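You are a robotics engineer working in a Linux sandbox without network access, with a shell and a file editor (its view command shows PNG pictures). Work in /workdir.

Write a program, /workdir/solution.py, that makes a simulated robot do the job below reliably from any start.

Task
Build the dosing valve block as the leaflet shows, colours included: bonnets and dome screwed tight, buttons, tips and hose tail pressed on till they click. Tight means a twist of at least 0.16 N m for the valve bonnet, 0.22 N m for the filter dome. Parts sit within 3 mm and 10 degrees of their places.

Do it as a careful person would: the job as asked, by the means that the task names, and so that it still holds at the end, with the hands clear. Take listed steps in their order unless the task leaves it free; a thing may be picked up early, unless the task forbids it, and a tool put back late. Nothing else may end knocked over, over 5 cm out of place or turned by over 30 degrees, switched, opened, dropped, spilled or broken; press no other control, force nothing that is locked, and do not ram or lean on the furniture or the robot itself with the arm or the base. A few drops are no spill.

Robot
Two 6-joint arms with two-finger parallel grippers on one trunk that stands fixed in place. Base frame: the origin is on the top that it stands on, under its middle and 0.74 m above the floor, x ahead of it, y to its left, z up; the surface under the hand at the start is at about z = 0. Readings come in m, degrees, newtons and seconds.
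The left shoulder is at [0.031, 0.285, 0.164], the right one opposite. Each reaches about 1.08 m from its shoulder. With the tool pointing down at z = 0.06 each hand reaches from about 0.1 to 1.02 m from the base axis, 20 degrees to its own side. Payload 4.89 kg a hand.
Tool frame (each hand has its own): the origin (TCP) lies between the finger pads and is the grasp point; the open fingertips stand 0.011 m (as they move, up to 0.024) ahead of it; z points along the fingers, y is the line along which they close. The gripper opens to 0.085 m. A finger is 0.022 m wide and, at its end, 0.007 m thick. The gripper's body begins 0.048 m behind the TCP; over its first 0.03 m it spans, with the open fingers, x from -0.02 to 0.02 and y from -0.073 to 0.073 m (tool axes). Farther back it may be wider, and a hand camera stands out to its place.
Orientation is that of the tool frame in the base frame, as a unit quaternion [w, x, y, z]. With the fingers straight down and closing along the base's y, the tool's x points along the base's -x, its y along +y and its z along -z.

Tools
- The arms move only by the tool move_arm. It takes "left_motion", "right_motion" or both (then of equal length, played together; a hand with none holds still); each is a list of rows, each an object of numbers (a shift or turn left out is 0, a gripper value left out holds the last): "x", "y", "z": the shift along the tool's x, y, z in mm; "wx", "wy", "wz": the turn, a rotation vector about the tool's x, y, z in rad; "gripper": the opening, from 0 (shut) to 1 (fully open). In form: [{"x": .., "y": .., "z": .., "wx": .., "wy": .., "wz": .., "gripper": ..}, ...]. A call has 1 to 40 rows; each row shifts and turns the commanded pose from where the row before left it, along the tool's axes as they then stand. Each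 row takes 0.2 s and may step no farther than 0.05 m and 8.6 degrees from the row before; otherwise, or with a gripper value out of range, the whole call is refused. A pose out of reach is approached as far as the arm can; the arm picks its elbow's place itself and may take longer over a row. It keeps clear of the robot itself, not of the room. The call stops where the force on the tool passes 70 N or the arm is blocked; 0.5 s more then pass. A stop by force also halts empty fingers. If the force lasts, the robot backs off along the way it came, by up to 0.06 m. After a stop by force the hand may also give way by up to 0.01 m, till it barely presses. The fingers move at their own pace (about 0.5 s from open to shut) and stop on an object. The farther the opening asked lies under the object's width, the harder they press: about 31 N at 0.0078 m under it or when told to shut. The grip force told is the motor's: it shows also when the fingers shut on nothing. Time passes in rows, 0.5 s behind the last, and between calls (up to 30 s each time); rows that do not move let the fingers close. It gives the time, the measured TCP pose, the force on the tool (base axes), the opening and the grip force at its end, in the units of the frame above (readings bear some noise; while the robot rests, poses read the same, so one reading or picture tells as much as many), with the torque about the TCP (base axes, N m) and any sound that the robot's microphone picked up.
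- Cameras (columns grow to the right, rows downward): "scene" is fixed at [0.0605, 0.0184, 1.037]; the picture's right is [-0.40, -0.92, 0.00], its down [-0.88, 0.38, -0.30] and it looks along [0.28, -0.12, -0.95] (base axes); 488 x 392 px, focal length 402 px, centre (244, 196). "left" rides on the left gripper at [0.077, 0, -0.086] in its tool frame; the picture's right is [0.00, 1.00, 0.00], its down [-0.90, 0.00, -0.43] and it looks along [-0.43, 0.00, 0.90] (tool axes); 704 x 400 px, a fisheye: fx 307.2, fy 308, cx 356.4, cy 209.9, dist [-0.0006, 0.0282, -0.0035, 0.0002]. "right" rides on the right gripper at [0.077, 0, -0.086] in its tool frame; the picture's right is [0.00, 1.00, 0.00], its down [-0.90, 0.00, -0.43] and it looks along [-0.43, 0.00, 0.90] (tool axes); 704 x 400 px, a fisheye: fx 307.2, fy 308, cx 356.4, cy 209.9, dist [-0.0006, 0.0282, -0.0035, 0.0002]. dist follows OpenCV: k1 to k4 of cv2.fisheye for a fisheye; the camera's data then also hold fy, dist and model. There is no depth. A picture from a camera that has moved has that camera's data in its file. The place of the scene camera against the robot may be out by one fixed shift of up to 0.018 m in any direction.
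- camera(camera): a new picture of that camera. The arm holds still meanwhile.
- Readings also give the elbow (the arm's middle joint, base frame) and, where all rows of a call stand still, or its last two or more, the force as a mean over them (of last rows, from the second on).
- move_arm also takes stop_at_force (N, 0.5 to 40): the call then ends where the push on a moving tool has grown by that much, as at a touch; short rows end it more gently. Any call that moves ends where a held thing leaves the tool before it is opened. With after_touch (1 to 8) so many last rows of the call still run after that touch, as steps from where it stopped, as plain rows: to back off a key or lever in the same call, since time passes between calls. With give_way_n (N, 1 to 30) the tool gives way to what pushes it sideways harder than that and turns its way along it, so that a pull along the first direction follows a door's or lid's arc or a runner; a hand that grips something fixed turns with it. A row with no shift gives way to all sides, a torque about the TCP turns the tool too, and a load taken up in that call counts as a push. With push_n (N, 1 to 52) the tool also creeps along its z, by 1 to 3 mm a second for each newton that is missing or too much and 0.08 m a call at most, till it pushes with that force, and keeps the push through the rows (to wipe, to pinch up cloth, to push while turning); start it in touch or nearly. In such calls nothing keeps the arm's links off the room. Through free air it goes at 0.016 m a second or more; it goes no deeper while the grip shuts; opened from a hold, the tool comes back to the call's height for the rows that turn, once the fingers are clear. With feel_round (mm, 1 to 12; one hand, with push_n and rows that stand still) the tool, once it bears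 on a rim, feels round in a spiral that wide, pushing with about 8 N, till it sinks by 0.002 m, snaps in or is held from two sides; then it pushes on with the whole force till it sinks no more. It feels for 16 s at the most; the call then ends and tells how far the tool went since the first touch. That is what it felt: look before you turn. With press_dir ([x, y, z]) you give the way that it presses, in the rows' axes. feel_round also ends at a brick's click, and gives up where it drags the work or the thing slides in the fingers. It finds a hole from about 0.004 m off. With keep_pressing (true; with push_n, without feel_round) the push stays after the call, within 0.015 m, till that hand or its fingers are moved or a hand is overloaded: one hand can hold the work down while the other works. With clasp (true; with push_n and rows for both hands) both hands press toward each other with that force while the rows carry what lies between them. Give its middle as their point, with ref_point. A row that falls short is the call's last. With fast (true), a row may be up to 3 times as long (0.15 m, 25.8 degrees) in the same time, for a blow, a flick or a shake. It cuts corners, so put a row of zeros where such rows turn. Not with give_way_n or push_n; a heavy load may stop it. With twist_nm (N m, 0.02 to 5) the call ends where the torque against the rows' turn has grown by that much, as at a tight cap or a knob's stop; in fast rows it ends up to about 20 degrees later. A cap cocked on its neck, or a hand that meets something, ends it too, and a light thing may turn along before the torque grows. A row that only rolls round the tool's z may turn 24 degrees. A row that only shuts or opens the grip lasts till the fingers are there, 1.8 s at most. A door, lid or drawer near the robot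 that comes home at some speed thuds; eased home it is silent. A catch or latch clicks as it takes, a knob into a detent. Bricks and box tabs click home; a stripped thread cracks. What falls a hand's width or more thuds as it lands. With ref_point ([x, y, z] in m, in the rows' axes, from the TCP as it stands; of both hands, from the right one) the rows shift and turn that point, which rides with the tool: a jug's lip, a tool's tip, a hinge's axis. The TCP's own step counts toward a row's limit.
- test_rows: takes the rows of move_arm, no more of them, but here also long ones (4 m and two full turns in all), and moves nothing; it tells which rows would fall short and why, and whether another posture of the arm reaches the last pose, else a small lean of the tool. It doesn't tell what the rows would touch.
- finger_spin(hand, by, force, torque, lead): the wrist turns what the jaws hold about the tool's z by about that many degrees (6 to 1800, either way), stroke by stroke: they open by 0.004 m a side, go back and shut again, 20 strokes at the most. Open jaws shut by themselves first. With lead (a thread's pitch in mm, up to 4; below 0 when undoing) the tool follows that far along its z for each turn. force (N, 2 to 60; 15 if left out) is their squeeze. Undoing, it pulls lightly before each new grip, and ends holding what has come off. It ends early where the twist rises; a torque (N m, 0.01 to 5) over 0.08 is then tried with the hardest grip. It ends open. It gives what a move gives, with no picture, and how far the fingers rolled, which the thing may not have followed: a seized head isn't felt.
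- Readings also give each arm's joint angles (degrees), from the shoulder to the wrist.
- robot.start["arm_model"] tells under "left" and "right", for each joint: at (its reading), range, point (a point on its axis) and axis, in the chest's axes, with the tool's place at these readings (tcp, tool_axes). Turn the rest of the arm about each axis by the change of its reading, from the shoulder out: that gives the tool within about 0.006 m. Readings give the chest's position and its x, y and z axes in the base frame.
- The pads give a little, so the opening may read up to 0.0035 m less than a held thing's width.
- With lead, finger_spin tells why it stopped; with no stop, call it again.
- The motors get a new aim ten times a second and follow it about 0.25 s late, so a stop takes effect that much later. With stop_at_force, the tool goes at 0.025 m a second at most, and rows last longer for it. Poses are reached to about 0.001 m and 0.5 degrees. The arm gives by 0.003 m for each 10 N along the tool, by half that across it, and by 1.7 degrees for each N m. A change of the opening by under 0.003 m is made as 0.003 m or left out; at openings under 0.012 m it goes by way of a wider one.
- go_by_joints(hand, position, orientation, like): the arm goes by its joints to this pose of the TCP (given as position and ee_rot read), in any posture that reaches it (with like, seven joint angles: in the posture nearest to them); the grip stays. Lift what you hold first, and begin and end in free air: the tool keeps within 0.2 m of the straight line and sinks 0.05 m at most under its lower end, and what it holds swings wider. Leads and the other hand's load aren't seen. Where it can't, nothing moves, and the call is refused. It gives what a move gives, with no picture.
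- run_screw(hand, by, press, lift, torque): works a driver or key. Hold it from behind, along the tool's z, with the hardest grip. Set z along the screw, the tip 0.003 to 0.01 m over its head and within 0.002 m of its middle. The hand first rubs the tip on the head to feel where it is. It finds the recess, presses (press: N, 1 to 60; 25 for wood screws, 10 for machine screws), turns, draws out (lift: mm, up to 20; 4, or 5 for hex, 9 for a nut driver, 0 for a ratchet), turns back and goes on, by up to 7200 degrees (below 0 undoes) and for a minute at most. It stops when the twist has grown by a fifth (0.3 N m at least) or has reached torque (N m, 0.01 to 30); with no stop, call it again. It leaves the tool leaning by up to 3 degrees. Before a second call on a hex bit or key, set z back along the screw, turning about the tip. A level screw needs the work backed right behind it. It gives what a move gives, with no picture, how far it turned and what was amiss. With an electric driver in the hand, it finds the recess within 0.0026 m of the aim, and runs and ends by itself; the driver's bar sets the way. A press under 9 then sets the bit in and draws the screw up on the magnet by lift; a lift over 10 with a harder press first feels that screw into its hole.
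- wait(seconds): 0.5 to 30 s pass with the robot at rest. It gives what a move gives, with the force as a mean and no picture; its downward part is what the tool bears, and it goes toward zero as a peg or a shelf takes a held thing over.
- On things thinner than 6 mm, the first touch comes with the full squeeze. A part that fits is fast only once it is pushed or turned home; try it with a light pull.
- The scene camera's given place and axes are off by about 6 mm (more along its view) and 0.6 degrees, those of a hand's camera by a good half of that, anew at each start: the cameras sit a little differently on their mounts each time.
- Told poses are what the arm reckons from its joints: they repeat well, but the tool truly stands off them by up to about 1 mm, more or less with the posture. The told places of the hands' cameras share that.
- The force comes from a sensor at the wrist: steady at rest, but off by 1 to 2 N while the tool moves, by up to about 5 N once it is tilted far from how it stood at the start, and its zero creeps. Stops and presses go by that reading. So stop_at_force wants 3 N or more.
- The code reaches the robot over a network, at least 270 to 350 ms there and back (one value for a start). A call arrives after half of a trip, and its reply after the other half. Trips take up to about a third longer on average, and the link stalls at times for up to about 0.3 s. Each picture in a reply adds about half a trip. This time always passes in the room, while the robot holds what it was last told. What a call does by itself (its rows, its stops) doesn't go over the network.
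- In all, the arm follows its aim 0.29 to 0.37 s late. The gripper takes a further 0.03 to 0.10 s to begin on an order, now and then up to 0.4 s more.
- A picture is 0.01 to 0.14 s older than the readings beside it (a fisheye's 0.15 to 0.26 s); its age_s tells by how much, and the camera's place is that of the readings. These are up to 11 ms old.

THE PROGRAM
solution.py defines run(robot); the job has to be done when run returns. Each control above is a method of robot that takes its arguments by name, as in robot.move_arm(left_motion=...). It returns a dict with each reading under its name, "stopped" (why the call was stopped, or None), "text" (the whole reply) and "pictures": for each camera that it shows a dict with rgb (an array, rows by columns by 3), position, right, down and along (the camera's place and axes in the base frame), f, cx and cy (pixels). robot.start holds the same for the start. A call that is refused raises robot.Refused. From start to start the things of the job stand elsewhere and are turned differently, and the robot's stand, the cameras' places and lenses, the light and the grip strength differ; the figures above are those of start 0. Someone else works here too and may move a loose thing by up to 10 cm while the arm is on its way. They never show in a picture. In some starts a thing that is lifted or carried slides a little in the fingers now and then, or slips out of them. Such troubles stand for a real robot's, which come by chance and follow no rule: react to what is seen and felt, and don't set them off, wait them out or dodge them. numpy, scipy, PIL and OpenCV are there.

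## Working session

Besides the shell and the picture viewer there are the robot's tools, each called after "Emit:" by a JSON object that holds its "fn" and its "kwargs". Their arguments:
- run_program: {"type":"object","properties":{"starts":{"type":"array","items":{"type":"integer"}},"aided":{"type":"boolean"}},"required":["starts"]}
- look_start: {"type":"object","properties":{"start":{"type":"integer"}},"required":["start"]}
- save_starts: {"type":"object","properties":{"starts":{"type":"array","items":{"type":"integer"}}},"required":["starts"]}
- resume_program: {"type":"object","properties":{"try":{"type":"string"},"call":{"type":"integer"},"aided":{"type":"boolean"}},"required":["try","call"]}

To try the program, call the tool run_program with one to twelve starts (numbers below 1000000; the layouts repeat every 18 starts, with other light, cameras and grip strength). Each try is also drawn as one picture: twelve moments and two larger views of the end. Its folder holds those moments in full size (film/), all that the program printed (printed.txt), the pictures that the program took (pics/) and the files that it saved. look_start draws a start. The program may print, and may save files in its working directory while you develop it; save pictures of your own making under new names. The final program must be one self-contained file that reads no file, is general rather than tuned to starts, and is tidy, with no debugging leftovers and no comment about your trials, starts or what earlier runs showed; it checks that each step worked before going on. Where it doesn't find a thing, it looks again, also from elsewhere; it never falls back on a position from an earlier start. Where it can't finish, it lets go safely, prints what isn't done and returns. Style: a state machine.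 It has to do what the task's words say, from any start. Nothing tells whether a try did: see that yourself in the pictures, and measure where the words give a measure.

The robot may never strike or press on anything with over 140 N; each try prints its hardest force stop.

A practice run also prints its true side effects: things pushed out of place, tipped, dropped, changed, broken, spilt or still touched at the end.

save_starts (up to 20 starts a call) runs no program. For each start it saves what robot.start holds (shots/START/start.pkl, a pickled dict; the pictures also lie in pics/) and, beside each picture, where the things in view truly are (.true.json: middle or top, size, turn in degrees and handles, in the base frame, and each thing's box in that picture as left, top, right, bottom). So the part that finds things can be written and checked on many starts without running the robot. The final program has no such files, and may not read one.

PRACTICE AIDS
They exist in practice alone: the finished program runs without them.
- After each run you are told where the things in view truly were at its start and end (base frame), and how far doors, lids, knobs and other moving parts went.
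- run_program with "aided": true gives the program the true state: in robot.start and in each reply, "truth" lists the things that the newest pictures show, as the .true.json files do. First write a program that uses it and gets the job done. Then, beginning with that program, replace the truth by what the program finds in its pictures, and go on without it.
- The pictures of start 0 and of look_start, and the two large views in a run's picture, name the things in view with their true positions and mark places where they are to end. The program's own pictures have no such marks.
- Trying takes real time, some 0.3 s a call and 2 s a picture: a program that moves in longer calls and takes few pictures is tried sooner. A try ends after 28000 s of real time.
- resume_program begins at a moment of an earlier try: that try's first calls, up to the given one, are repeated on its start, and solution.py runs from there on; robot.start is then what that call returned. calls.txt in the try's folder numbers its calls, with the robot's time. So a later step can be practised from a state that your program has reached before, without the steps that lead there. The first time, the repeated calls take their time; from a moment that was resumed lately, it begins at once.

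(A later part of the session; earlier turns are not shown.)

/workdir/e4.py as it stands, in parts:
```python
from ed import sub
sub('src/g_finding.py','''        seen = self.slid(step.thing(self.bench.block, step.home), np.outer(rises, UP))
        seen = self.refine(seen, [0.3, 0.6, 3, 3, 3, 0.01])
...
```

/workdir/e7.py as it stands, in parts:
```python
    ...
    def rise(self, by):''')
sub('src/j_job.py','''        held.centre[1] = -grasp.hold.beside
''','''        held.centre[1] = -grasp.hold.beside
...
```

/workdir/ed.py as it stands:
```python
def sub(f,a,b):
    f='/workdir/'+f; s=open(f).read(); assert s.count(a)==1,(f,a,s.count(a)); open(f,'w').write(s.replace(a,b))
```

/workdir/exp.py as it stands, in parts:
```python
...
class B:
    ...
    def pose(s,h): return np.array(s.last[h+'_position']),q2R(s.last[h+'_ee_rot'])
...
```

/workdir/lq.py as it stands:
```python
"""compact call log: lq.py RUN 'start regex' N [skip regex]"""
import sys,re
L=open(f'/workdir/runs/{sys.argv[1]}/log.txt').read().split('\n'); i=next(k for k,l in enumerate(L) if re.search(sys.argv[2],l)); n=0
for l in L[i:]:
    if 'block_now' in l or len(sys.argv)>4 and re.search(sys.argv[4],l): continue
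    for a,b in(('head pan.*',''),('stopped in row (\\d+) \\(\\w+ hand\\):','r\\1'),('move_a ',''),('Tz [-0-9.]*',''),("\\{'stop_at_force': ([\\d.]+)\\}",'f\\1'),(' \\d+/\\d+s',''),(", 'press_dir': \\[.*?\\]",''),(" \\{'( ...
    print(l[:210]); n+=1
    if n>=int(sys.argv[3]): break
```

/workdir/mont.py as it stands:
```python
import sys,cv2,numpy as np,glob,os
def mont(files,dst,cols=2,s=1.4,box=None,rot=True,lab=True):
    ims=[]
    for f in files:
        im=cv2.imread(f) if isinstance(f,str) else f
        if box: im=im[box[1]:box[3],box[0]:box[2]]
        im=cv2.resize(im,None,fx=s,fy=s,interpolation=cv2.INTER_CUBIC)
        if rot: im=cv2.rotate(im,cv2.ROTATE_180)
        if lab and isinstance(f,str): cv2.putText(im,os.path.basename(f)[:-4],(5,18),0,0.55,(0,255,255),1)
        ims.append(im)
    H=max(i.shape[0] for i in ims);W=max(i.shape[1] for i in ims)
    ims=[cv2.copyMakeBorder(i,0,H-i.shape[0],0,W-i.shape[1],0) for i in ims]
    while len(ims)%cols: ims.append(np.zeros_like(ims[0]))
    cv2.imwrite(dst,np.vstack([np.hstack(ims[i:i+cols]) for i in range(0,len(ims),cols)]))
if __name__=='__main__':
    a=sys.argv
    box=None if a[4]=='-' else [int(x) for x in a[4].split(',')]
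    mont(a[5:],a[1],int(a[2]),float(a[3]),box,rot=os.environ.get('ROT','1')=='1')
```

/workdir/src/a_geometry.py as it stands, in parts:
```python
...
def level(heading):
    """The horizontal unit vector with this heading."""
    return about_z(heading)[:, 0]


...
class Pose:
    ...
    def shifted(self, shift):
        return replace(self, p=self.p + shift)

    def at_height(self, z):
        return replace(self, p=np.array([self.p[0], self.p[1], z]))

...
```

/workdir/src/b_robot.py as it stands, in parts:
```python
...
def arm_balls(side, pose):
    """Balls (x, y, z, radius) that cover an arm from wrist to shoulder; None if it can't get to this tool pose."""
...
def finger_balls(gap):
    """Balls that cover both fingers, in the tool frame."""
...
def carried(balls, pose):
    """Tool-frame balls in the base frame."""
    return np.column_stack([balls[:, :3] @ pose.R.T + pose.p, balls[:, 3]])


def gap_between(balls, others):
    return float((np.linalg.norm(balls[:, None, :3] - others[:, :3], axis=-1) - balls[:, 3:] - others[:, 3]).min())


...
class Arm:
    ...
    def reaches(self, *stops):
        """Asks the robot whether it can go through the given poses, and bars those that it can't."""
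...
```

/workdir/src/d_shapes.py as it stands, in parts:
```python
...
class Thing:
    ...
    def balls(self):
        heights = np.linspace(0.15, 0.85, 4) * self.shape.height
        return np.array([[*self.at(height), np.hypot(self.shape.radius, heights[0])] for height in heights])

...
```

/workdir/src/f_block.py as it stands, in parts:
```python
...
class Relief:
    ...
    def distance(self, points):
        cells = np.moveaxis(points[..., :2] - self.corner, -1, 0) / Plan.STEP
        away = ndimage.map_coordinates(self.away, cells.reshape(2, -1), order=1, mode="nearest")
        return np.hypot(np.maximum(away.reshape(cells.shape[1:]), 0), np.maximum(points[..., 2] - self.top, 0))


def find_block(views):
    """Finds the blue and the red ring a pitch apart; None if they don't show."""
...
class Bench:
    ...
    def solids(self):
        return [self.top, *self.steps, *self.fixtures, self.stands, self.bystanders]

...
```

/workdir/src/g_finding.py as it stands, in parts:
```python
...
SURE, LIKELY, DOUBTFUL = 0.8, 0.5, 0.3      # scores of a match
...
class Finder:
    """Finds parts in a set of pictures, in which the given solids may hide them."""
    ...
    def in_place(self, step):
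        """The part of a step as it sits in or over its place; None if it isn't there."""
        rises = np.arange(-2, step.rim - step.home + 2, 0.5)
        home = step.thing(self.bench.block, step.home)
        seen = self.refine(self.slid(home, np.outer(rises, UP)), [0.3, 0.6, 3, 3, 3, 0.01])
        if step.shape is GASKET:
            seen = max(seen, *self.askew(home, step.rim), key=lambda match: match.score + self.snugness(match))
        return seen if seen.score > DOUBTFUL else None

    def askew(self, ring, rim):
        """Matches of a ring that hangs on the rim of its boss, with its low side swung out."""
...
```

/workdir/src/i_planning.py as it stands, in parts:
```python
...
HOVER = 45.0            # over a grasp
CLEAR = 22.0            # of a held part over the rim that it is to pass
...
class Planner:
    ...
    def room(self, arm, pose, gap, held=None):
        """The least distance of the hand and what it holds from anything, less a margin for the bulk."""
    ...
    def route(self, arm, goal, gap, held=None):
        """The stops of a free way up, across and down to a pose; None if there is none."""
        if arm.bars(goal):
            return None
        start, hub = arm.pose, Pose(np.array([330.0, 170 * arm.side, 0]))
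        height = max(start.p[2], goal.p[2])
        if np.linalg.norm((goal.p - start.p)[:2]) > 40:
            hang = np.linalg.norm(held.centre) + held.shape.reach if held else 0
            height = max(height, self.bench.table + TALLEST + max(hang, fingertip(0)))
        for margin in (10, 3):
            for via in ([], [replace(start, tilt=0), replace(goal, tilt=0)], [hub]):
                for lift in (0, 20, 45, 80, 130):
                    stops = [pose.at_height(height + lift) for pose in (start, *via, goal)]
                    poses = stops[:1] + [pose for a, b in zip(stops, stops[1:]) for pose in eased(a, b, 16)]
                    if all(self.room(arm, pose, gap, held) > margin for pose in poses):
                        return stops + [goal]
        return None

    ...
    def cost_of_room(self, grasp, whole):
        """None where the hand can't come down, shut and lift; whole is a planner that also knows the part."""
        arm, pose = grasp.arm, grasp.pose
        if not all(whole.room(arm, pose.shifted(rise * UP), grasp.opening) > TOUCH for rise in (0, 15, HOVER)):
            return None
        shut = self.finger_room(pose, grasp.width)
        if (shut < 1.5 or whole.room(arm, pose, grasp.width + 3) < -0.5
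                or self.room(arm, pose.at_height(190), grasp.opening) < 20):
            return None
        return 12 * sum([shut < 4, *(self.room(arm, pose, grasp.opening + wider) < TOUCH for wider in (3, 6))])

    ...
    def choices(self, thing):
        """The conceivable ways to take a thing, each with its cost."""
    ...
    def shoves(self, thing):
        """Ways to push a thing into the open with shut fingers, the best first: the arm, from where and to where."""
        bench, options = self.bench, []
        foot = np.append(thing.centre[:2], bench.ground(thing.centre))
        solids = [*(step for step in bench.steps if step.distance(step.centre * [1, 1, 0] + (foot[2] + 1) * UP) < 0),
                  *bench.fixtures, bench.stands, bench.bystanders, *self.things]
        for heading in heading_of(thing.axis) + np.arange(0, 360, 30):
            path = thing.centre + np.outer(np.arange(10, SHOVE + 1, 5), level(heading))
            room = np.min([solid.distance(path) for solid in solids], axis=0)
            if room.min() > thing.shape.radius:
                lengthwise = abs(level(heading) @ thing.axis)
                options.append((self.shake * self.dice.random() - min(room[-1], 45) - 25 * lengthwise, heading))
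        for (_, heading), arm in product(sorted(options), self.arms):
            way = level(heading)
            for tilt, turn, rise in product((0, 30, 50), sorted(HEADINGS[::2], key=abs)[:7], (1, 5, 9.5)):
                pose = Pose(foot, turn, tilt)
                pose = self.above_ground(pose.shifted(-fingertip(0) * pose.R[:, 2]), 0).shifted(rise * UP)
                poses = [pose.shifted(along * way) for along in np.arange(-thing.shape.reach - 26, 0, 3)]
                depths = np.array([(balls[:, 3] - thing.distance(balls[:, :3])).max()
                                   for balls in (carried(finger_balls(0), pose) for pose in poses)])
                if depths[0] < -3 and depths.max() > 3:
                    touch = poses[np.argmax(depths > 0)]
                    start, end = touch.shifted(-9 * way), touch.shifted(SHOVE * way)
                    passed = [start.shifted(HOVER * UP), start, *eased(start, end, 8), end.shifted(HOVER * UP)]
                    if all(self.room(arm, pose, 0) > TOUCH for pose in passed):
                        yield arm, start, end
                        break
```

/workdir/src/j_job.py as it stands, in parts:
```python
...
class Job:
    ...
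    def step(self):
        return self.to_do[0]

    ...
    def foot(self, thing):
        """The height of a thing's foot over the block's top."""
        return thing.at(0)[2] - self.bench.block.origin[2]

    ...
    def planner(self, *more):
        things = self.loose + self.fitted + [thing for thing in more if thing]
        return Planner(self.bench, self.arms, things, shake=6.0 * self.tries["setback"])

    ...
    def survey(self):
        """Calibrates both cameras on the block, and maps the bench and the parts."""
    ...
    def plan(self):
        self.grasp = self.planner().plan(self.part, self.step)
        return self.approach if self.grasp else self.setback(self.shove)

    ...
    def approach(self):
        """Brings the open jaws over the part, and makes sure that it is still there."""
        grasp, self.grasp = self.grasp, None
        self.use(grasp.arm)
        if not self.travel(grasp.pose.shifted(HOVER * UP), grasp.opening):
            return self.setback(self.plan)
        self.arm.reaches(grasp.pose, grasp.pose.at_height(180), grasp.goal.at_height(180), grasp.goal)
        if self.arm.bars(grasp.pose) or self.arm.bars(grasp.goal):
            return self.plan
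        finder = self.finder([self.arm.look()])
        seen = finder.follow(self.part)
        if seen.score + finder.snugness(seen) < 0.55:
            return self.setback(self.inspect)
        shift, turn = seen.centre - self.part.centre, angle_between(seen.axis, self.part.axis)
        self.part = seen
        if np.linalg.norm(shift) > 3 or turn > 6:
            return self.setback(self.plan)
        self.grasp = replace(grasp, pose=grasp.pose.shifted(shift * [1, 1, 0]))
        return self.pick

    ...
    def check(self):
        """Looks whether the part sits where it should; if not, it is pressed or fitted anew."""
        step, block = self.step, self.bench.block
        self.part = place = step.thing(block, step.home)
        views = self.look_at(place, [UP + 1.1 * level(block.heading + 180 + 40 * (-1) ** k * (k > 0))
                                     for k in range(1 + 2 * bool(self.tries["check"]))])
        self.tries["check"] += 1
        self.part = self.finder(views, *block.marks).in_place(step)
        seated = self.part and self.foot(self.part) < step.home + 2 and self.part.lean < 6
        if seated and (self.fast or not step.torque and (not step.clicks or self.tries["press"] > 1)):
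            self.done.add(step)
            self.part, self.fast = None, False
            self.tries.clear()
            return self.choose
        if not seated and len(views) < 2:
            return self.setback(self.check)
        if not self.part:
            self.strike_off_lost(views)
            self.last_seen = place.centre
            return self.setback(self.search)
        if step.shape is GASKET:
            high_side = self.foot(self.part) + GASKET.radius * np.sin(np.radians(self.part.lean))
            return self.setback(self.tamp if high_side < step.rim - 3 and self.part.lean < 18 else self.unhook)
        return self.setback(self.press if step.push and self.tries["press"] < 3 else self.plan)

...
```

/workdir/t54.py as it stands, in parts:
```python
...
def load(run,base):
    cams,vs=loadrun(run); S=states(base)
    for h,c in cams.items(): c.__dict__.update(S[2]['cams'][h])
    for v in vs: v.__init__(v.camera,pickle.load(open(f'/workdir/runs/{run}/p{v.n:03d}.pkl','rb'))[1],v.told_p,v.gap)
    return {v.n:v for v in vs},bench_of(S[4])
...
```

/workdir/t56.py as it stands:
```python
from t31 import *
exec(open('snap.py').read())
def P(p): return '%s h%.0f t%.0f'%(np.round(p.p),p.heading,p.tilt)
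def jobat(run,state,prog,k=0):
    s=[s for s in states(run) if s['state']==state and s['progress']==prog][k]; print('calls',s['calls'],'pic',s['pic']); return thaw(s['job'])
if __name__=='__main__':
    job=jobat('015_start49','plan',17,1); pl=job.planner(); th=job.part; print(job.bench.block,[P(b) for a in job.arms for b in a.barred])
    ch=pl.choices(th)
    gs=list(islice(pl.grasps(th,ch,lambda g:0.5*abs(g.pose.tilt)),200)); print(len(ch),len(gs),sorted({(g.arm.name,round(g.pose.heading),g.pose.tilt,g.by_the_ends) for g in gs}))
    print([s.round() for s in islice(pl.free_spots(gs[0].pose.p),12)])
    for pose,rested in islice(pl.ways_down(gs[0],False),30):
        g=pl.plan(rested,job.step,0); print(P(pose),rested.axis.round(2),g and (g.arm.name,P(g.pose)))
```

```bash
cd /workdir && cat snap.py devsol.py ed.py pm.py
```

```text
import io,pickle,os
_ALL=SHAPES+[AREA]; _G=globals(); _seen={}
def freeze(job):
    class Pk(pickle.Pickler):
        def persistent_id(s,o):
            if isinstance(o,Shape): return ('shape',_ALL.index(o))
            if isinstance(o,Step): return ('step',STEPS.index(o))
            if isinstance(o,type) and _G.get(o.__name__) is o and o.__name__!='Counter': return ('cls',o.__name__)
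            if type(o).__name__=='Rec': return ('robot',)
            if isinstance(o,np.ndarray) and o.size>20000:
                if id(o) not in _seen: _seen[id(o)]=(os.path.abspath(f'big{len(_seen)}.npy'),o); np.save(_seen[id(o)][0],o)
                return ('big',_seen[id(o)][0])
    b=io.BytesIO(); Pk(b).dump(job); return b.getvalue()
def thaw(data,robot=None):
    class Un(pickle.Unpickler):
        def persistent_load(s,p):
            return _ALL[p[1]] if p[0]=='shape' else STEPS[p[1]] if p[0]=='step' else _G[p[1]] if p[0]=='cls' else robot if p[0]=='robot' else np.load(p[1])
    return Un(io.BytesIO(data)).load()
def restore(run,calls,robot=None,which=0):
    f=open(f'/workdir/runs/{run}/states.pk','rb'); S=[]
    while True:
        try: s=pickle.load(f)
        except EOFError: break
        if s['calls']==calls: S.append(s)
    s=S[which]; return thaw(s['job'],robot),s['state'],s['calls']
import sys,glob,traceback,io; sys.path.insert(0,'/workdir')
from dev import *
exec(compile(''.join(open(f).read() for f in sorted(glob.glob('/workdir/src/*.py'))),'SRC','exec'))
STOP=99; RESUME=None; AFTER=None; BEFORE=None
exec(open('/workdir/snap.py').read())
exec(open('/workdir/cfg.py').read())
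def T(t): return 'None' if not t else '%s %s %s l%.1f h%.0f s%.2f'%(t.shape.paint,t.shape.name,np.round(t.centre,1),t.lean,heading_of(t.axis),t.score)
def P(p): return '%s h%.0f t%.1f'%(np.round(p.p,1),p.heading,p.tilt)
def spy(cls,name,fmt):
    f=getattr(cls,name)
    def g(s,*a,**k):
        t0=time.process_time(); r=f(s,*a,**k); log('   ',name,fmt(s,a,r),'cpu%.1f'%(time.process_time()-t0)); return r
    setattr(cls,name,g)
spy(Finder,'examine',lambda s,a,r:T(r)+(' snug %.2f n%d'%(s.snugness(r),len(s.views)) if r else ''))
spy(Finder,'follow',lambda s,a,r:T(r)+' d%s snug %.2f'%(np.round(r.centre-a[0].centre,1),s.snugness(r)))
spy(Finder,'in_hand',lambda s,a,r:'%s d%s turn%s s%.2f snug %.2f'%(r.shape.name,np.round((r.centre-a[0].centre)@a[1],1),np.round(np.degrees(np.cross(a[0].axis,r.axis))@a[1],1),r.score,s.snugness(r)))
def ip(s,a,r):
    if not r: return str(a[0])+' None'
    return '%s %s lean %.1f s%.2f snug %.2f'%(a[0],np.round(r.centre-a[0].thing(s.bench.block,a[0].home).centre,1),r.lean,r.score,s.snugness(r))
spy(Finder,'in_place',ip)
spy(Finder,'block_now',lambda s,a,r:'%s %.2f snug %.2f'%(np.round(r.origin,2),r.heading,s.snugness(Landmarks(GASKET,r.origin,r.R[:,0]))))
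spy(Finder,'survey',lambda s,a,r:''.join('\n      '+T(t) for t in r))
def run(robot):
    R=Rec(robot); trail=[]
    if RESUME:
        job,n,calls=restore(*RESUME[:2],R,*RESUME[2:]); state=getattr(job,n); R.calls=calls; log('resumed',RESUME,n)
    else: job=Job(R); state=job.survey
    try:
        if BEFORE: state=BEFORE(job,R) or state
        while state and len(job.done)<STOP:
            n=state.__name__; st=str(job.step) if job.to_do else 'end'; R.tag=f'{len(job.done)} {n}'; log('==',n,st,dict(job.tries) or '')
            pickle.dump(dict(calls=R.calls,state=n,progress=len(job.done),bench=job.bench and (job.bench.block.origin,job.bench.block.heading,job.bench.leaflet.origin,job.bench.leaflet.heading),cams={a.name:a.camera.__dict__ for a in job.arms},
                loose=[(SHAPES.index(t.shape),t.centre,t.axis,t.score) for t in job.loose],part=job.part and (SHAPES.index(job.part.shape),job.part.centre,job.part.axis,job.part.score),
                held=job.grasp and (SHAPES.index(job.grasp.held.shape),job.grasp.held.centre,job.grasp.held.axis,1.),pic=R.n,job=freeze(job)),open('states.pk','ab'))
            sb=job.tries['setback']; t0=time.process_time(); state=state()
            if n=='plan': g=job.grasp; log('    ',*((g.arm.name,P(g.pose),'open %.0f'%g.opening,'>',P(g.goal),'STAGED' if g.staged else '') if g else ('NO PLAN',)),'cpu%.1f'%(time.process_time()-t0))
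            if job.tries['setback']>sb or n in('search','shove'): trail.append(f'{len(job.done)}:{n}')
        if AFTER: AFTER(job,R)
    except Exception:
        log(traceback.format_exc()); print(traceback.format_exc()[-500:])
    print('done',len(job.done),'t%.0f cpu%.0f'%(R.last['time_s'],time.process_time()),' '.join(trail[:14]))
def sub(f,a,b):
    f='/workdir/'+f; s=open(f).read(); assert s.count(a)==1,(f,a,s.count(a)); open(f,'w').write(s.replace(a,b))
import sys,pickle,cv2
from mont import mont
def pm(run,ids,dst='v/a.png',cols=4,s=1.6,box=(256,130,456,330)):
    ims=[]
    for i in ids:
        rec=pickle.load(open(f'/workdir/runs/{run}/p{i:03d}.pkl','rb')); im=rec[1]['rgb'][...,::-1]
        if box: im=im[box[1]:box[3],box[0]:box[2]]
        im=cv2.rotate(cv2.resize(im,None,fx=s,fy=s,interpolation=cv2.INTER_CUBIC),cv2.ROTATE_180); cv2.putText(im,f'{i} {rec[3]}',(3,14),0,.45,(0,255,255),1); ims.append(im)
    mont(ims,dst,cols,1,rot=False)
if __name__=='__main__':
    a=sys.argv; kw={}
    if len(a)>3: kw['cols']=int(a[3]); kw['s']=float(a[4])
    if len(a)>5: kw['box']=None if a[5]=='-' else tuple(map(int,a[5].split(',')))
    pm(a[1],[int(i) for i in a[2].split(',')],**kw)
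```

```bash
cd /workdir && python lq.py 015_start44 '== plan seat \(right' 75 'camera|test_r'
```

```text
== plan seat (right) 
 left [254.7 214.4 41.3] h0 t0.0 open 34 > [374.9 -84.8 87.8] h0 t0.0 
== approach seat (right) 
#94 r [479.5 -499.1 361.8] F [0.2 0.7 -0.1] g 85.3/0 
#96 l [253.1 214.8 86.5] F [-0.2 -0.2 -0.2] g 34.0/0 
#98 pic 29 2 approach
 follow green seat [254.4 215.1 16.4] l0.0 h-35 s1.28 d[-0.3 0.7 -0. ] snug 0.71 
== pick seat (right) 
#99 l [254.4 214.8 41.5] F [-0.3 -0.1 0.2] g 34.0/0 f4.5 
#100 l [254.4 214.8 41.7] F [-1. -0.4 3. ] g 20.4/16 
#101 l [254.5 215.4 85.7] F [-0.9 -0.2 -0.5] g 20.4/17 
== carry seat (right) 
#103 l [374.8 -85.5 114.2] F [-0.5 -0.5 0.2] g 20.4/16 
== aim seat (right) 
#104 pic 30 2 aim
 in_hand seat d[-0.2 -0. 0. ] turn[0. 0.1 -0. ] s0.95 snug 0.51 
== insert seat (right) 
#105 l [374.7 -85.4 95.9] F [-0.7 -0.3 -0.3] g 20.4/16 f4.5 
#106 l [375.5 -85.4 91.2] F [-0.6 -0.2 0.1] g 20.4/16 f4.5 r4 TOUCH 
#107 l [373.5 -84.9 88.2] F [-0.1 -0.3 0.7] g 20.4/15 f8 r6 TOUCH 
#108 l [373.5 -84.9 88.2] F [-0.2 -0.7 0.7] g 20.4/16 f6 r4 TOUCH 
#109 l [374.6 -84.5 88.2] F [-0.3 -0.3 -0.3] g 29.5/0 
#110 l [374.5 -84.4 138.3] F [0.1 0. -0.6] g 29.5/0 
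== check seat (right)
#112 l [365.5 -85. 96.5] F [0.3 0.2 -0.1] g 84.8/0 
#113 pic 31 2 check
 in_place seat (right) [-0. 0.1 2.1] lean 1.4 s0.76 snug 0.36 
== check seat (right)
#115 l [365.5 -84.9 96.4] F [0. 0.2 -0.1] g 84.8/0 
#116 pic 32 2 check
#118 l [365.6 -80. 96.2] F [-0.3 0.5 -0.6] g 84.8/0 
#119 pic 33 2 check
#121 l [365.6 -89.6 96.5] F [0. 0.1 -0.9] g 84.8/0 
#122 pic 34 2 check
 in_place seat (right) [-0.1 0.1 2.1] lean 7.6 s0.95 snug 0.39 
== press seat (right)
#124 l [374.8 -85.4 115.7] F [-0.2 -0.2 -0.4] g 0.0/27 
#125 l [374.5 -85.5 96.2] F [-0.5 -0.4 1.2] g 0.0/25 f4.5 r12 TOUCH 
#126 l [374.4 -85.4 95.6] F [-2. -0.4 11.6] g 0.0/24 {'push_n': 12} 
#127 l [374. -84.2 120.2] F [-0.1 -0.3 -0.8] g 0.0/27 
== check seat (right)
#129 l [365. -85.3 96.2] F [0.1 0. -0.2] g 85.3/0 
#130 pic 35 2 check
#132 l [366.2 -79.7 96. ] F [-0.4 0.1 -0.3] g 85.3/0 
#133 pic 36 2 check
#135 l [365.7 -89.9 96.1] F [0.4 0.1 -0.5] g 85.3/0 
#136 pic 37 2 check
 in_place seat (right) [-0.2 -0. 2.1] lean 8.1 s0.93 snug 0.41 
== press seat (right)
#138 l [373.9 -85.4 116.4] F [-0.3 -0.2 -0.6] g 0.0/27 
#139 l [374.9 -84.7 96.4] F [0. 0.1 0.2] g 0.0/25 f4.5 r11 TOUCH 
#140 l [374.8 -85. 95.7] F [-1.5 -0.3 11.1] g 0.0/25 {'push_n': 12} 
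#141 l [374.5 -84.4 121. ] F [-0.1 -0.1 -0.7] g 0.0/27 
== check seat (right)
#143 l [364.4 -84.9 95.8] F [-0.1 0.4 -0.3] g 85.3/0 
#144 pic 38 2 check
#146 l [365.8 -79.9 95.5] F [-0.1 0.3 -0.5] g 85.3/0 
#147 pic 39 2 check
#149 l [365.8 -90.1 96.2] F [0.5 0.4 -0.8] g 85.3/0 
#150 pic 40 2 check
 in_place seat (right) [-0.2 0.1 2. ] lean 8.0 s0.97 snug 0.40 
== press seat (right)
#152 l [374.8 -85.2 115.9] F [-0.5 0. -0.4] g 0.0/28 
#153 l [374.5 -85.2 96.7] F [-0.4 -0.4 0.8] g 0.0/25 f4.5 r11 TOUCH 
#154 l [374.7 -85.2 95.7] F [-1.8 0.4 13.7] g 0.0/26 {'push_n': 12} 
#155 l [374.4 -84.5 120. ] F [-0.1 0.2 -0.8] g 0.0/28 
== check seat (right)
#157 l [364.4 -84.8 96.1] F [-0.3 0. -0.6] g 85.3/0 
#158 pic 41 2 check
#160 l [366. -80.5 95.8] F [-0.1 0.2 -0.7] g 85.3/0 
#161 pic 42 2 check
#163 l [365.8 -89.7 96.1] F [0.4 0.4 -1.1] g 85.3/0 
#164 pic 43 2 check
 in_place seat (right) [-0.2 0.1 2.3] lean 7.3 s0.90 snug 0.37 
== plan seat (right)
```

```bash
cd /workdir && export OMP_NUM_THREADS=1 OPENBLAS_NUM_THREADS=1 && cat t57.py; python - <<'EOF'
import pickle,numpy as np
s=pickle.load(open('/workdir/shots/13/start.pkl','rb'))
for j in s['arm_model']['right']['joints'] if 'joints' in s['arm_model']['right'] else [s['arm_model']['right']]: print(j)
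EOF
python lq.py 015_start49 '== choose purple' 60 'camera|pic '
```

```text
from t56 import *
job=jobat('015_start49','plan',17,0); pl=job.planner(); th=job.part; arm=job.arms[0]
seen=set()
def why(arm,pose,gap):
    limbs=arm_balls(arm.side,pose)
    if limbs is None: return 'IK'
    hand=carried(np.vstack([finger_balls(round(gap,1)),HAND_BODY+[0,0,0,5]]),pose); balls=np.vstack([hand,limbs[:-8]+[0,0,0,10]])
    d=[(s.distance(balls[:,:3])-balls[:,3]).min() for s in pl.bench.solids]
    return 'self %.0f solid%d %.1f'%(gap_between(hand,limbs[-8:])-14,np.argmin(d),min(d))
for c,g in pl.choices(th):
    k=(round(g.pose.heading),g.pose.tilt)
    if g.arm is arm and k not in seen and g.pose.tilt%10==0: seen.add(k); print(P(g.pose),why(arm,g.pose,g.opening),'|',why(arm,g.pose.shifted(45*UP),g.opening),'|',why(arm,g.pose.at_height(190),g.opening))
for y in range(-400,-150,20):
    print(y,' '.join('%d'%min(9,sum(pl.room(arm,Pose(A(x,y,40),h,0),20)>1 for h in range(-180,180,40))) for x in range(60,260,10)))
{'at': [-0.21, 7.15, 0.0, 80.51, 87.64, 89.98, -0.2], 'range': [[-170.0, 170.0], [-95.0, 112.0], [0.0, 0.0], [2.0, 164.0], [-66.0, 273.0], [-170.0, 170.0], [-175.0, 175.0]], 'point': [[0.06, -0.42, 0.0], [0.0605, -0.282, 0.0], [0.0605, -0.282, 0.0], [0.1129, -0.4132, 0.4217], [0.5046, -0.4146, 0.4377], [0.505, -0.2876, 0.4377], [0.605, -0.2879, 0.3377]], 'axis': [[0.0, 0.0, 1.0], [0.0036, 1.0, 0.0], [0.0, 0.0, 0.0], [0.0036, 1.0, 0.0], [-0.0036, -1.0, 0.0], [-1.0, 0.0036, 0.0003], [-0.0003, 0.0003, -1.0]], 'slides': [False, False, False, False, False, False, False], 'tcp': [0.605, -0.2879, 0.1957], 'tool_axes': [[-1.0, 0.0001, 0.0003], [0.0001, 1.0, 0.0003], [-0.0003, 0.0003, -1.0]]}
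== choose purple tip (right) 
== inspect purple tip (right) 
#435 r [112.3 -288.9 31. ] F [-1.7 -1.6 -1.4] g 84.8/0 
#438 r [112.3 -288.9 31.1] F [-1.5 -1.4 -1.3] g 84.8/0 
#441 r [188. -317.1 31.7] F [-1. 1.2 3.9] g 84.8/0 
 examine purple tip [128.6 -316.9 6.9] l91.0 h-165 s1.37 snug 0.53 n3 
== plan purple tip (right) 
 left [138.8 -314.2 22.5] h15 t60.0 open 20 > [196.6 -365.6 31.2] h0 t61.0 STAGED 
== approach purple tip (right) 
#444 r [479.4 -500.8 359.6] F [-0.2 0.6 0.1] g 84.8/0 
#445 TEST left hand would fall short: row 3, 4 (row 3: the arm would meet the other arm; short by 0.037 m and 3.0 degrees; no clear posture reaches the last pose from here)
== plan purple tip (right)
 NO PLAN 
== shove purple tip (right)
#447 r [145.5 -315.9 79.4] F [-1.8 -0.9 0.3] g 0.0/23 
#449 r [146.1 -315.6 34.2] F [-1.6 -1.1 0.2] g 0.0/24 f4.5 
#450 r [135.6 -305.6 35. ] F [-1. -1.4 3.4] g 0.0/23 f4.5 r7 TOUCH 
#451 r [135.3 -305.8 79.3] F [-1.6 -1. -0.4] g 0.0/24 
== inspect purple tip (right)
#453 r [121.1 -284.7 39.9] F [-0.8 -0.4 0.3] g 85.3/0 
#456 r [121. -284.7 39.9] F [-0.7 -0.3 0.1] g 85.3/0 
#459 r [181.1 -309.1 32.1] F [-0.8 1.1 4.5] g 85.3/0 
 examine purple tip [125. -312.1 7.1] l92.9 h-166 s1.23 snug 0.58 n3 
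== plan purple tip (right)
 NO PLAN 
== shove purple tip (right)
#462 r [142.4 -311.5 79.3] F [-1. -0.5 0.2] g 0.0/26 
#464 r [141.3 -311.8 34.3] F [-1.6 -0.8 0.1] g 0.0/26 f4.5 
#465 r [117.6 -287.2 35. ] F [-1.3 -1.4 -0.1] g 0.0/26 f4.5 
#466 r [118.2 -286.8 79.1] F [-1.7 -1. -0.1] g 0.0/26 
== inspect purple tip (right)
#468 r [106.7 -269.5 40.2] F [-0.8 -0.4 -0.2] g 85.3/0 
#471 r [106.7 -269.5 40.3] F [-0.6 -0.6 0.3] g 85.3/0 
#474 r [167.1 -293.5 32.4] F [-0.9 0.9 4.3] g 85.3/0 
 examine purple tip [111.5 -306. 7. ] l91.3 h-151 s1.21 snug 0.67 n3 
== plan purple tip (right)
 NO PLAN 
== shove purple tip (right)
#477 r [137.6 -281.5 75.1] F [-0.6 -0.2 1.3] g 0.0/24 
#479 r [136.6 -281.7 29.9] F [-0.8 -0.1 1.5] g 0.0/24 f4.5 
#480 r [106.3 -298.4 29.6] F [-0.8 -0.1 1.7] g 0.0/24 f4.5 
#481 r [106.4 -298. 74.2] F [-0.8 0. 1.2] g 0.0/24 
== inspect purple tip (right)
#483 r [88.8 -286.3 31.6] F [-1.5 -0.9 -0.3] g 84.8/0 
#486 r [88.8 -286.2 31.6] F [-1.7 -1. -0.1] g 84.8/0 
#488 TEST right hand would fall short: row 5 (row 5: the arm would meet the robot's body; short by 0.205 m and 0.0 degrees; no clear posture reaches the last pose from here; it does with the tool turned by [-7.
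#490 r [118.6 -266.3 32.1] F [-1.5 -0.5 2.3] g 84.8/0 
 examine purple tip [87.8 -313.6 6.9] l88.5 h178 s1.29 snug 0.67 n3 
== plan purple tip (right)
 NO PLAN 
== shove purple tip (right)
#492 TEST right hand would fall short: row 3 (row 3: the arm would meet the robot's body; short by 0.129 m and 0.0 degrees; another posture of the arm reaches the last pose)
#494 r [120.9 -298.4 71. ] F [-1.2 0.2 1.5] g 0.0/26 
#496 r [121.2 -299.2 25.8] F [-1.3 -0.4 2.2] g 0.0/26 f4.5 
#497 r [87. -297.5 26.2] F [-0.3 0.5 1.8] g 0.0/26 f4.5 
#498 r [87.4 -297. 70.5] F [-1. -0.4 0.5] g 0.0/26 
== inspect purple tip (right)
#500 r [87.3 -297.4 103. ] F [-0.7 -0.2 2. ] g 85.3/0 r3 the arm was blocked (arm near the robot's body) stops so far: 1
#502 r [78.6 -284. 31.1] F [-0.7 -0.1 1.8] g 85.3/0 stops so far: 1
#505 r [44.2 -281.4 62.4] F [-0.6 -0.5 -1.1] g 85.3/0 stops so far: 1
```

```bash
cd /workdir && export OMP_NUM_THREADS=1 OPENBLAS_NUM_THREADS=1 && cat > t57.py <<'EOF'
from t56 import *
job=jobat('015_start49','plan',17,0); pl=job.planner(); th=job.part; arm=job.arms[0]
print(th.centre,th.axis,job.bench.table,[ (type(s).__name__,getattr(s,'centre',None),getattr(s,'half',None)) for s in job.bench.solids[:3]])
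def why(arm,pose,gap):
    limbs=arm_balls(arm.side,pose)
    if limbs is None: return 'IK'
    hand=carried(np.vstack([finger_balls(round(gap,1)),HAND_BODY+[0,0,0,5]]),pose); balls=np.vstack([hand,limbs[:-8]+[0,0,0,10]])
    d=[(s.distance(balls[:,:3])-balls[:,3]) for s in pl.bench.solids]; k=np.argmin([x.min() for x in d]); b=d[k].argmin()
    return 'self %.0f solid%d %.1f ball%d/%d'%(gap_between(hand,limbs[-8:])-14,k,d[k].min(),b,len(hand))
for c,g in pl.choices(th):
    if g.arm is arm and abs(g.pose.heading)<30 and g.pose.tilt>=40 and g.opening<22:
        w=why(arm,g.pose,g.opening)
        if w!='IK' and float(w.split()[3])>-1: print('%.0f'%c,P(g.pose),w,'|',why(arm,g.pose.shifted(45*UP),g.opening),'|',why(arm,g.pose.at_height(190),g.opening))
EOF
python t57.py | head -50; sed -n 1,140p src/f_block.py
```

```text
calls 442 pic 85
[ 128.57 -316.91    6.92] [-0.97 -0.25 -0.02] 0.10621872034119662 [('Box', array([  0.  ,   0.  , -99.89]), array([3000, 3000,  100])), ('Box', array([300.58, -95.16,  -3.89]), array([155., 390.,  13.])), ('Box', array([355.58, -95.08,  -1.89]), array([ 62., 148.,  15.]))]
31 [ 140. -314.   27.] h15 t40 self -17 solid1 0.5 ball103/191 | self -9 solid9 23.5 ball117/191 | self -12 solid9 23.5 ball117/191
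27 [ 138. -314.   26.] h15 t40 self -19 solid0 1.0 ball0/191 | self -11 solid9 21.8 ball117/191 | self -14 solid9 21.8 ball117/191
24 [ 136. -315.   26.] h15 t40 self -21 solid0 1.0 ball0/191 | self -13 solid9 20.2 ball117/191 | self -16 solid9 20.2 ball117/191
25 [ 134. -315.   26.] h15 t40 self -23 solid0 0.9 ball0/191 | self -15 solid9 18.6 ball117/191 | self -19 solid9 18.6 ball117/191
31 [ 132. -316.   26.] h15 t40 self -25 solid0 0.9 ball0/191 | self -17 solid9 17.0 ball117/191 | self -21 solid9 17.0 ball117/191
36 [ 130. -316.   26.] h15 t40 self -27 solid0 0.8 ball0/191 | self -19 solid9 15.4 ball117/191 | self -23 solid9 15.4 ball117/191
31 [ 141. -314.   26.] h15 t45 self -3 solid1 0.0 ball103/191 | self 3 solid9 24.0 ball71/191 | self -10 solid9 24.0 ball71/191
27 [ 139. -314.   26.] h15 t45 self -5 solid0 1.0 ball0/191 | self 1 solid9 22.4 ball117/191 | self -12 solid9 22.4 ball117/191
24 [ 138. -315.   26.] h15 t45 self -7 solid0 0.9 ball0/191 | self -1 solid9 20.8 ball117/191 | self -14 solid9 20.8 ball117/191
25 [ 136. -315.   26.] h15 t45 self -9 solid0 0.9 ball0/191 | self -3 solid9 19.2 ball117/191 | self -16 solid9 19.2 ball117/191
31 [ 134. -316.   26.] h15 t45 self -11 solid0 0.9 ball0/191 | self -5 solid9 17.6 ball117/191 | self -18 solid9 17.6 ball117/191
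36 [ 132. -316.   26.] h15 t45 self -13 solid0 0.8 ball0/191 | self -6 solid9 16.0 ball117/191 | self -20 solid9 16.0 ball117/191
31 [ 143. -313.   25.] h15 t50 self 11 solid1 -0.5 ball103/191 | self 16 solid9 24.4 ball71/191 | self -8 solid9 24.4 ball71/191
27 [ 141. -314.   25.] h15 t50 self 9 solid0 1.0 ball0/191 | self 14 solid9 22.8 ball71/191 | self -10 solid9 22.8 ball71/191
23 [ 139. -314.   25.] h15 t50 self 6 solid0 0.9 ball0/191 | self 12 solid9 21.3 ball71/191 | self -12 solid9 21.3 ball71/191
24 [ 137. -315.   25.] h15 t50 self 4 solid0 0.9 ball0/191 | self 9 solid9 19.7 ball71/191 | self -14 solid9 19.7 ball71/191
29 [ 135. -315.   25.] h15 t50 self 2 solid0 0.9 ball0/191 | self 7 solid9 18.2 ball117/191 | self -16 solid9 18.2 ball117/191
35 [ 133. -316.   25.] h15 t50 self 0 solid0 0.8 ball0/191 | self 5 solid9 16.6 ball117/191 | self -18 solid9 16.6 ball117/191
31 [ 144. -313.   24.] h15 t55 self 24 solid1 -0.8 ball103/191 | self 27 solid9 24.8 ball71/191 | self -6 solid9 24.8 ball71/191
27 [ 142. -313.   24.] h15 t55 self 22 solid1 0.9 ball103/191 | self 25 solid9 23.3 ball71/191 | self -8 solid9 23.3 ball71/191
23 [ 140. -314.   24.] h15 t55 self 20 solid0 0.9 ball0/191 | self 23 solid9 21.7 ball71/191 | self -10 solid9 21.7 ball71/191
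24 [ 138. -314.   24.] h15 t55 self 18 solid0 0.9 ball0/191 | self 21 solid9 20.2 ball71/191 | self -12 solid9 20.2 ball71/191
29 [ 136. -315.   24.] h15 t55 self 16 solid0 0.9 ball0/191 | self 19 solid9 18.7 ball71/191 | self -14 solid9 18.7 ball71/191
35 [ 134. -315.   24.] h15 t55 self 13 solid0 0.8 ball0/191 | self 17 solid9 17.2 ball117/191 | self -16 solid9 17.2 ball117/191
26 [ 143. -313.   23.] h15 t60 self 35 solid1 0.3 ball104/191 | self 35 solid9 23.8 ball71/191 | self -6 solid9 23.8 ball71/191
23 [ 141. -314.   23.] h15 t60 self 33 solid1 0.4 ball104/191 | self 33 solid9 22.2 ball71/191 | self -8 solid9 22.2 ball71/191
24 [ 139. -314.   22.] h15 t60 self 31 solid0 0.9 ball0/191 | self 31 solid9 20.7 ball71/191 | self -10 solid9 20.7 ball71/191
28 [ 137. -315.   22.] h15 t60 self 28 solid0 0.8 ball0/191 | self 30 solid9 19.2 ball71/191 | self -12 solid9 19.2 ball71/191
34 [ 135. -315.   22.] h15 t60 self 26 solid0 0.8 ball0/191 | self 28 solid9 17.7 ball71/191 | self -14 solid9 17.7 ball71/191
40 [ 133. -316.   22.] h15 t60 self 24 solid0 0.8 ball0/191 | self 26 solid9 16.2 ball117/191 | self -16 solid9 16.2 ball117/191


# ---------------------------------------------------------------- the block and its surroundings

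BLOCK_HEIGHT, MAT_HEIGHT = 43.0, 9.0
PITCH = 90.0                    # between the bosses
FRONT = -52.0                   # the row of holes, from the bosses
LEFT, MIDDLE, RIGHT = PITCH, 0.0, -PITCH
LEAFLET_WIDTH, LEAFLET_DEPTH, LEAFLET_HEIGHT = 420.0, 184.0, 262.0


def boss(bore, height, ring=None):
    return Shape("boss", ring, [
        (0, -1, None), (28, -1, None), (28, 0, ring and ""), (26, 0, ring), (20.4, 0, ring and ""),
        (17, 0, None), (17, height, None), (bore + 1, height, ""), (bore, height, ""), (bore, height - 2, None),
        (0, height - 2, None)])


def hole(radius):
    return Shape("hole", None, [(0, -1, None), (radius + 2, -1, None), (radius + 2, 0, ""), (radius, 0, "dark"),
                                (0, 0, None)])


LANDMARKS = [(boss(10.7, 18), 0, LEFT), (boss(11.4, 16, "blue"), 0, MIDDLE), (boss(11.4, 16, "red"), 0, RIGHT),
             (hole(6), FRONT, LEFT), (hole(7.5), FRONT, MIDDLE), (hole(7.5), FRONT, RIGHT)]


@dataclass(frozen=True)
class Block:
    """The block's frame: its origin lies on the top face under the middle boss, x points away."""
    origin: np.ndarray
    heading: float

    @property
    def R(self):
        return about_z(self.heading)

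    def point(self, x, y, z=0.0):
        return np.stack(np.broadcast_arrays(x, y, z), axis=-1) @ self.R.T + self.origin

    def local(self, points):
        return (points - self.origin) @ self.R

    def box(self, low, high):
        low, high = np.array(low, float), np.array(high, float)
        return Box(self.point(*(low + high) / 2), self.R, (high - low) / 2)

    @property
    def marks(self):
        return [Thing(shape, self.point(x, y, shape.height / 2), UP, 1.0) for shape, x, y in LANDMARKS]

    def seen_from(self, eye):
        return [np.concatenate(column) for column in zip(*(mark.seen_from(eye) for mark in self.marks))]


class Landmarks(Thing):
    """The block's bosses and holes as one thing, whose axis is the block's x."""

    @property
    def block(self):
        return Block(self.centre, heading_of(self.axis))

    def seen_from(self, eye):
        return self.block.seen_from(eye)


class Plan:
    """A grid of points on the table, and what the pictures show there."""

    STEP = 3.0

    def __init__(self, views, height_at, seen=None):
        xs, ys = np.arange(30, 760, self.STEP), np.arange(-600, 600, self.STEP)
        self.points = np.stack([*np.meshgrid(xs, ys, indexing="ij"), np.zeros((len(xs), len(ys)))], axis=-1)
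        self.points[..., 2] = height_at(self.points)
        self.sights = []
        for view in views:
            sparse = self.points[::3, ::3]
            weight = view.sees(sparse) * (300 / np.linalg.norm(sparse - view.eye, axis=-1)) ** 4
            if seen:
                weight *= seen(view.eye, sparse)
            weight = cv2.erode(np.float32(weight).repeat(3, 0).repeat(3, 1), np.ones((3, 3)))
            self.sights.append((view, np.float32(view.project(self.points)), weight[:len(xs), :len(ys)]))
        self.total = sum(weight for _, _, weight in self.sights) + 0.02

    def mean(self, value):
        return sum(value(view, pixels) * weight for view, pixels, weight in self.sights) / self.total

    def paint(self, paint):
        return self.mean(lambda view, pixels: view.read(paint, pixels))

    def clutter(self):
        """How much the edges round each point run in all directions, unlike those of a straight border."""
        def measure(view, pixels):
            a, b, clear = cv2.split(cv2.GaussianBlur(view.read("grain", pixels), (0, 0), 5 / self.STEP))
            return clear - np.hypot(a, b)
        clutter = self.mean(measure)
        return clutter - cv2.medianBlur(np.uint8(255 * clutter.clip(0, 1)), 41) / 255

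    def peaks(self, values, least, apart, most):
        values, found = values.copy(), []
        while len(found) < most and values.max() > least:
            i, j = np.unravel_index(values.argmax(), values.shape)
            found.append(self.points[i, j])
            cv2.circle(values, (int(j), int(i)), int(apart / self.STEP), 0, -1)
        return found


class Relief:
    """Things of one height that stand on the marked cells of a plan."""

    def __init__(self, plan, cells, top):
        self.corner, self.top = plan.points[0, 0, :2], top
        self.away = Plan.STEP * (ndimage.distance_transform_edt(~cells) - 0.5) if cells.any() else 999.0 + cells

    def distance(self, points):
        cells = np.moveaxis(points[..., :2] - self.corner, -1, 0) / Plan.STEP
        away = ndimage.map_coordinates(self.away, cells.reshape(2, -1), order=1, mode="nearest")
        return np.hypot(np.maximum(away.reshape(cells.shape[1:]), 0), np.maximum(points[..., 2] - self.top, 0))


def find_block(views):
    """Finds the blue and the red ring a pitch apart; None if they don't show."""
    plan = Plan(views, lambda points: BLOCK_HEIGHT)
    radius = plan.STEP * np.hypot(*np.mgrid[-12:13, -12:13])
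    ring, beside = abs(radius - 23) < 4, (radius < 15) | (abs(radius - 33) < 3)
    kernel = ring / ring.sum() - beside / beside.sum()
    blues, reds = (plan.peaks(cv2.filter2D(plan.paint(paint), -1, kernel), 0.15, 30, 4) for paint in ("blue", "red"))
    for blue in blues:
        for red in reds:
            if abs(np.linalg.norm(blue - red) - PITCH) < 9:
                return Block(blue, heading_of(blue - red) - 90)
    return None


def sight_marks(view, block):
    """Where the block's marks show, by a wide search: points, their offsets in pixels, and the slopes of these."""
    grid = np.mgrid[-18:18.1, -18:18.1].reshape(2, -1).T
    for mark in block.marks:
        points, tangents, _, _ = mark.seen_from(view.eye)
```

```bash
cd /workdir && export OMP_NUM_THREADS=1 OPENBLAS_NUM_THREADS=1 && python - <<'EOF'
from ed import sub
sub('src/i_planning.py','''@dataclass
class Grasp:''','''def raised(arm, pose, height):
    """The pose at another height, drawn back along the fingers if the arm's own shoulder is there."""
    for back in (0, 25, 50, 75):
        over = pose.at_height(height).shifted(back * np.sign(pose.tilt) * level(pose.heading))
        limbs = arm_balls(arm.side, over)
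        if limbs is not None and gap_between(carried(finger_balls(FULL_GAP / 2), over), limbs[-8:]) > 38:
            return over
    return pose.at_height(height)


@dataclass
class Grasp:''')
sub('src/i_planning.py','''stops = [pose.at_height(height + lift) for pose in (start, *via, goal)]''','''stops = [raised(arm, pose, height + lift) for pose in (start, *via, goal)]''')
sub('src/i_planning.py','''or self.room(arm, pose.at_height(190), grasp.opening) < 20):''','''or self.room(arm, raised(arm, pose, 190), grasp.opening) < 20):''')
sub('src/i_planning.py','''                options.append((self.shake * self.dice.random() - min(room[-1], 45) - 25 * lengthwise, heading))
''','''                off_shoulder = min(np.linalg.norm(path[-1, :2] - SHOULDER[:2] * [1, side]) for side in (1, -1))
                gain = min(room[-1], 45) + 25 * lengthwise + 2.5 * min(off_shoulder, 260)
                options.append((self.shake * self.dice.random() - gain, heading))
''')
sub('src/j_job.py','''        self.arm.reaches(grasp.pose, grasp.pose.at_height(180), grasp.goal.at_height(180), grasp.goal)
''','''        self.arm.reaches(grasp.pose, raised(self.arm, grasp.pose, 180), raised(self.arm, grasp.goal, 180), grasp.goal)
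''')
sub('src/f_block.py','''        self.total = sum(weight for _, _, weight in self.sights) + 0.02
''','''        self.total = sum(weight for _, _, weight in self.sights) + np.full((len(xs), len(ys)), 0.02, np.float32)
''')
sub('src/g_finding.py','''        return seen if seen.score > DOUBTFUL else None

    def askew''','''        return seen if seen.score > DOUBTFUL else None

    def askew''')
sub('src/j_job.py','''        seated = self.part and self.foot(self.part) < step.home + 2 and self.part.lean < 6
''','''        seated = (self.part and self.foot(self.part) < step.home + 2 and self.part.lean < 6
                  and (step.shape is not GASKET or self.part.score > SURE))
''')
EOF
cat > t57.py <<'EOF'
from t56 import *
job=jobat('015_start49','plan',17,0); th=job.part
for a in job.arms: a.barred=[]
pl=job.planner()
for it in range(3):
    t=time.time(); g=pl.plan(th,job.step); print(g and (g.arm.name,P(g.pose),P(g.goal),g.staged),'%.1f'%(time.time()-t))
    if not g: break
    r=job.planner(th).route(g.arm,g.pose.shifted(HOVER*UP),g.opening); print(r and [P(p) for p in r])
    old=g.arm.pose; g.arm.pose=g.pose.shifted(HOVER*UP)
    r=job.planner().route(g.arm,g.goal.shifted(CLEAR*UP),g.width,g.held); print(r and [P(p) for p in r]); g.arm.pose=old
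    g.arm.barred.append(g.pose)
for s in islice(pl.shoves(th),4): print(s[0].name,P(s[1]),P(s[2]))
print(Finder(job.bench,[]).survey(Counter([SPRING,TAIL]),[]),find_block([]))
EOF
python t57.py
```

```text
calls 442 pic 85
('right', '[ 139. -314.   25.] h15 t50', '[ 176. -305.   34.] h90 t51', True) 25.0
['[ 189. -317.  116.] h0 t62', '[ 163. -308.  116.] h15 t50', '[ 139. -314.   70.] h15 t50']
['[ 139. -314.   70.] h15 t50', '[ 176. -305.   70.] h90 t51', '[ 176. -305.   56.] h90 t51']
('right', '[ 139. -314.   22.] h15 t60', '[ 176. -305.   31.] h90 t61', True) 25.1
['[ 189. -317.  116.] h0 t62', '[ 187. -302.  116.] h15 t60', '[ 139. -314.   67.] h15 t60']
['[ 163. -308.   87.] h15 t60', '[ 176. -305.   87.] h90 t61', '[ 176. -305.   53.] h90 t61']
('left', '[ 139. -314.   22.] h15 t60', '[ 285. -320.   31.] h30 t61', True) 26.9
['[480. 500. 360.] h25 t0', '[ 139. -314.  360.] h15 t60', '[ 139. -314.   67.] h15 t60']
['[ 139. -314.  127.] h15 t60', '[ 285. -320.  127.] h30 t61', '[ 285. -320.   53.] h30 t61']
right [ 136. -340.   30.] h30 t50 [ 145. -307.   30.] h30 t50
left [ 136. -340.   30.] h30 t50 [ 145. -307.   30.] h30 t50
right [ 144. -325.   34.] h60 t50 [ 135. -292.   34.] h60 t50
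right [ 146. -316.   34.] h90 t50 [ 122. -292.   34.] h90 t50
[] None
```

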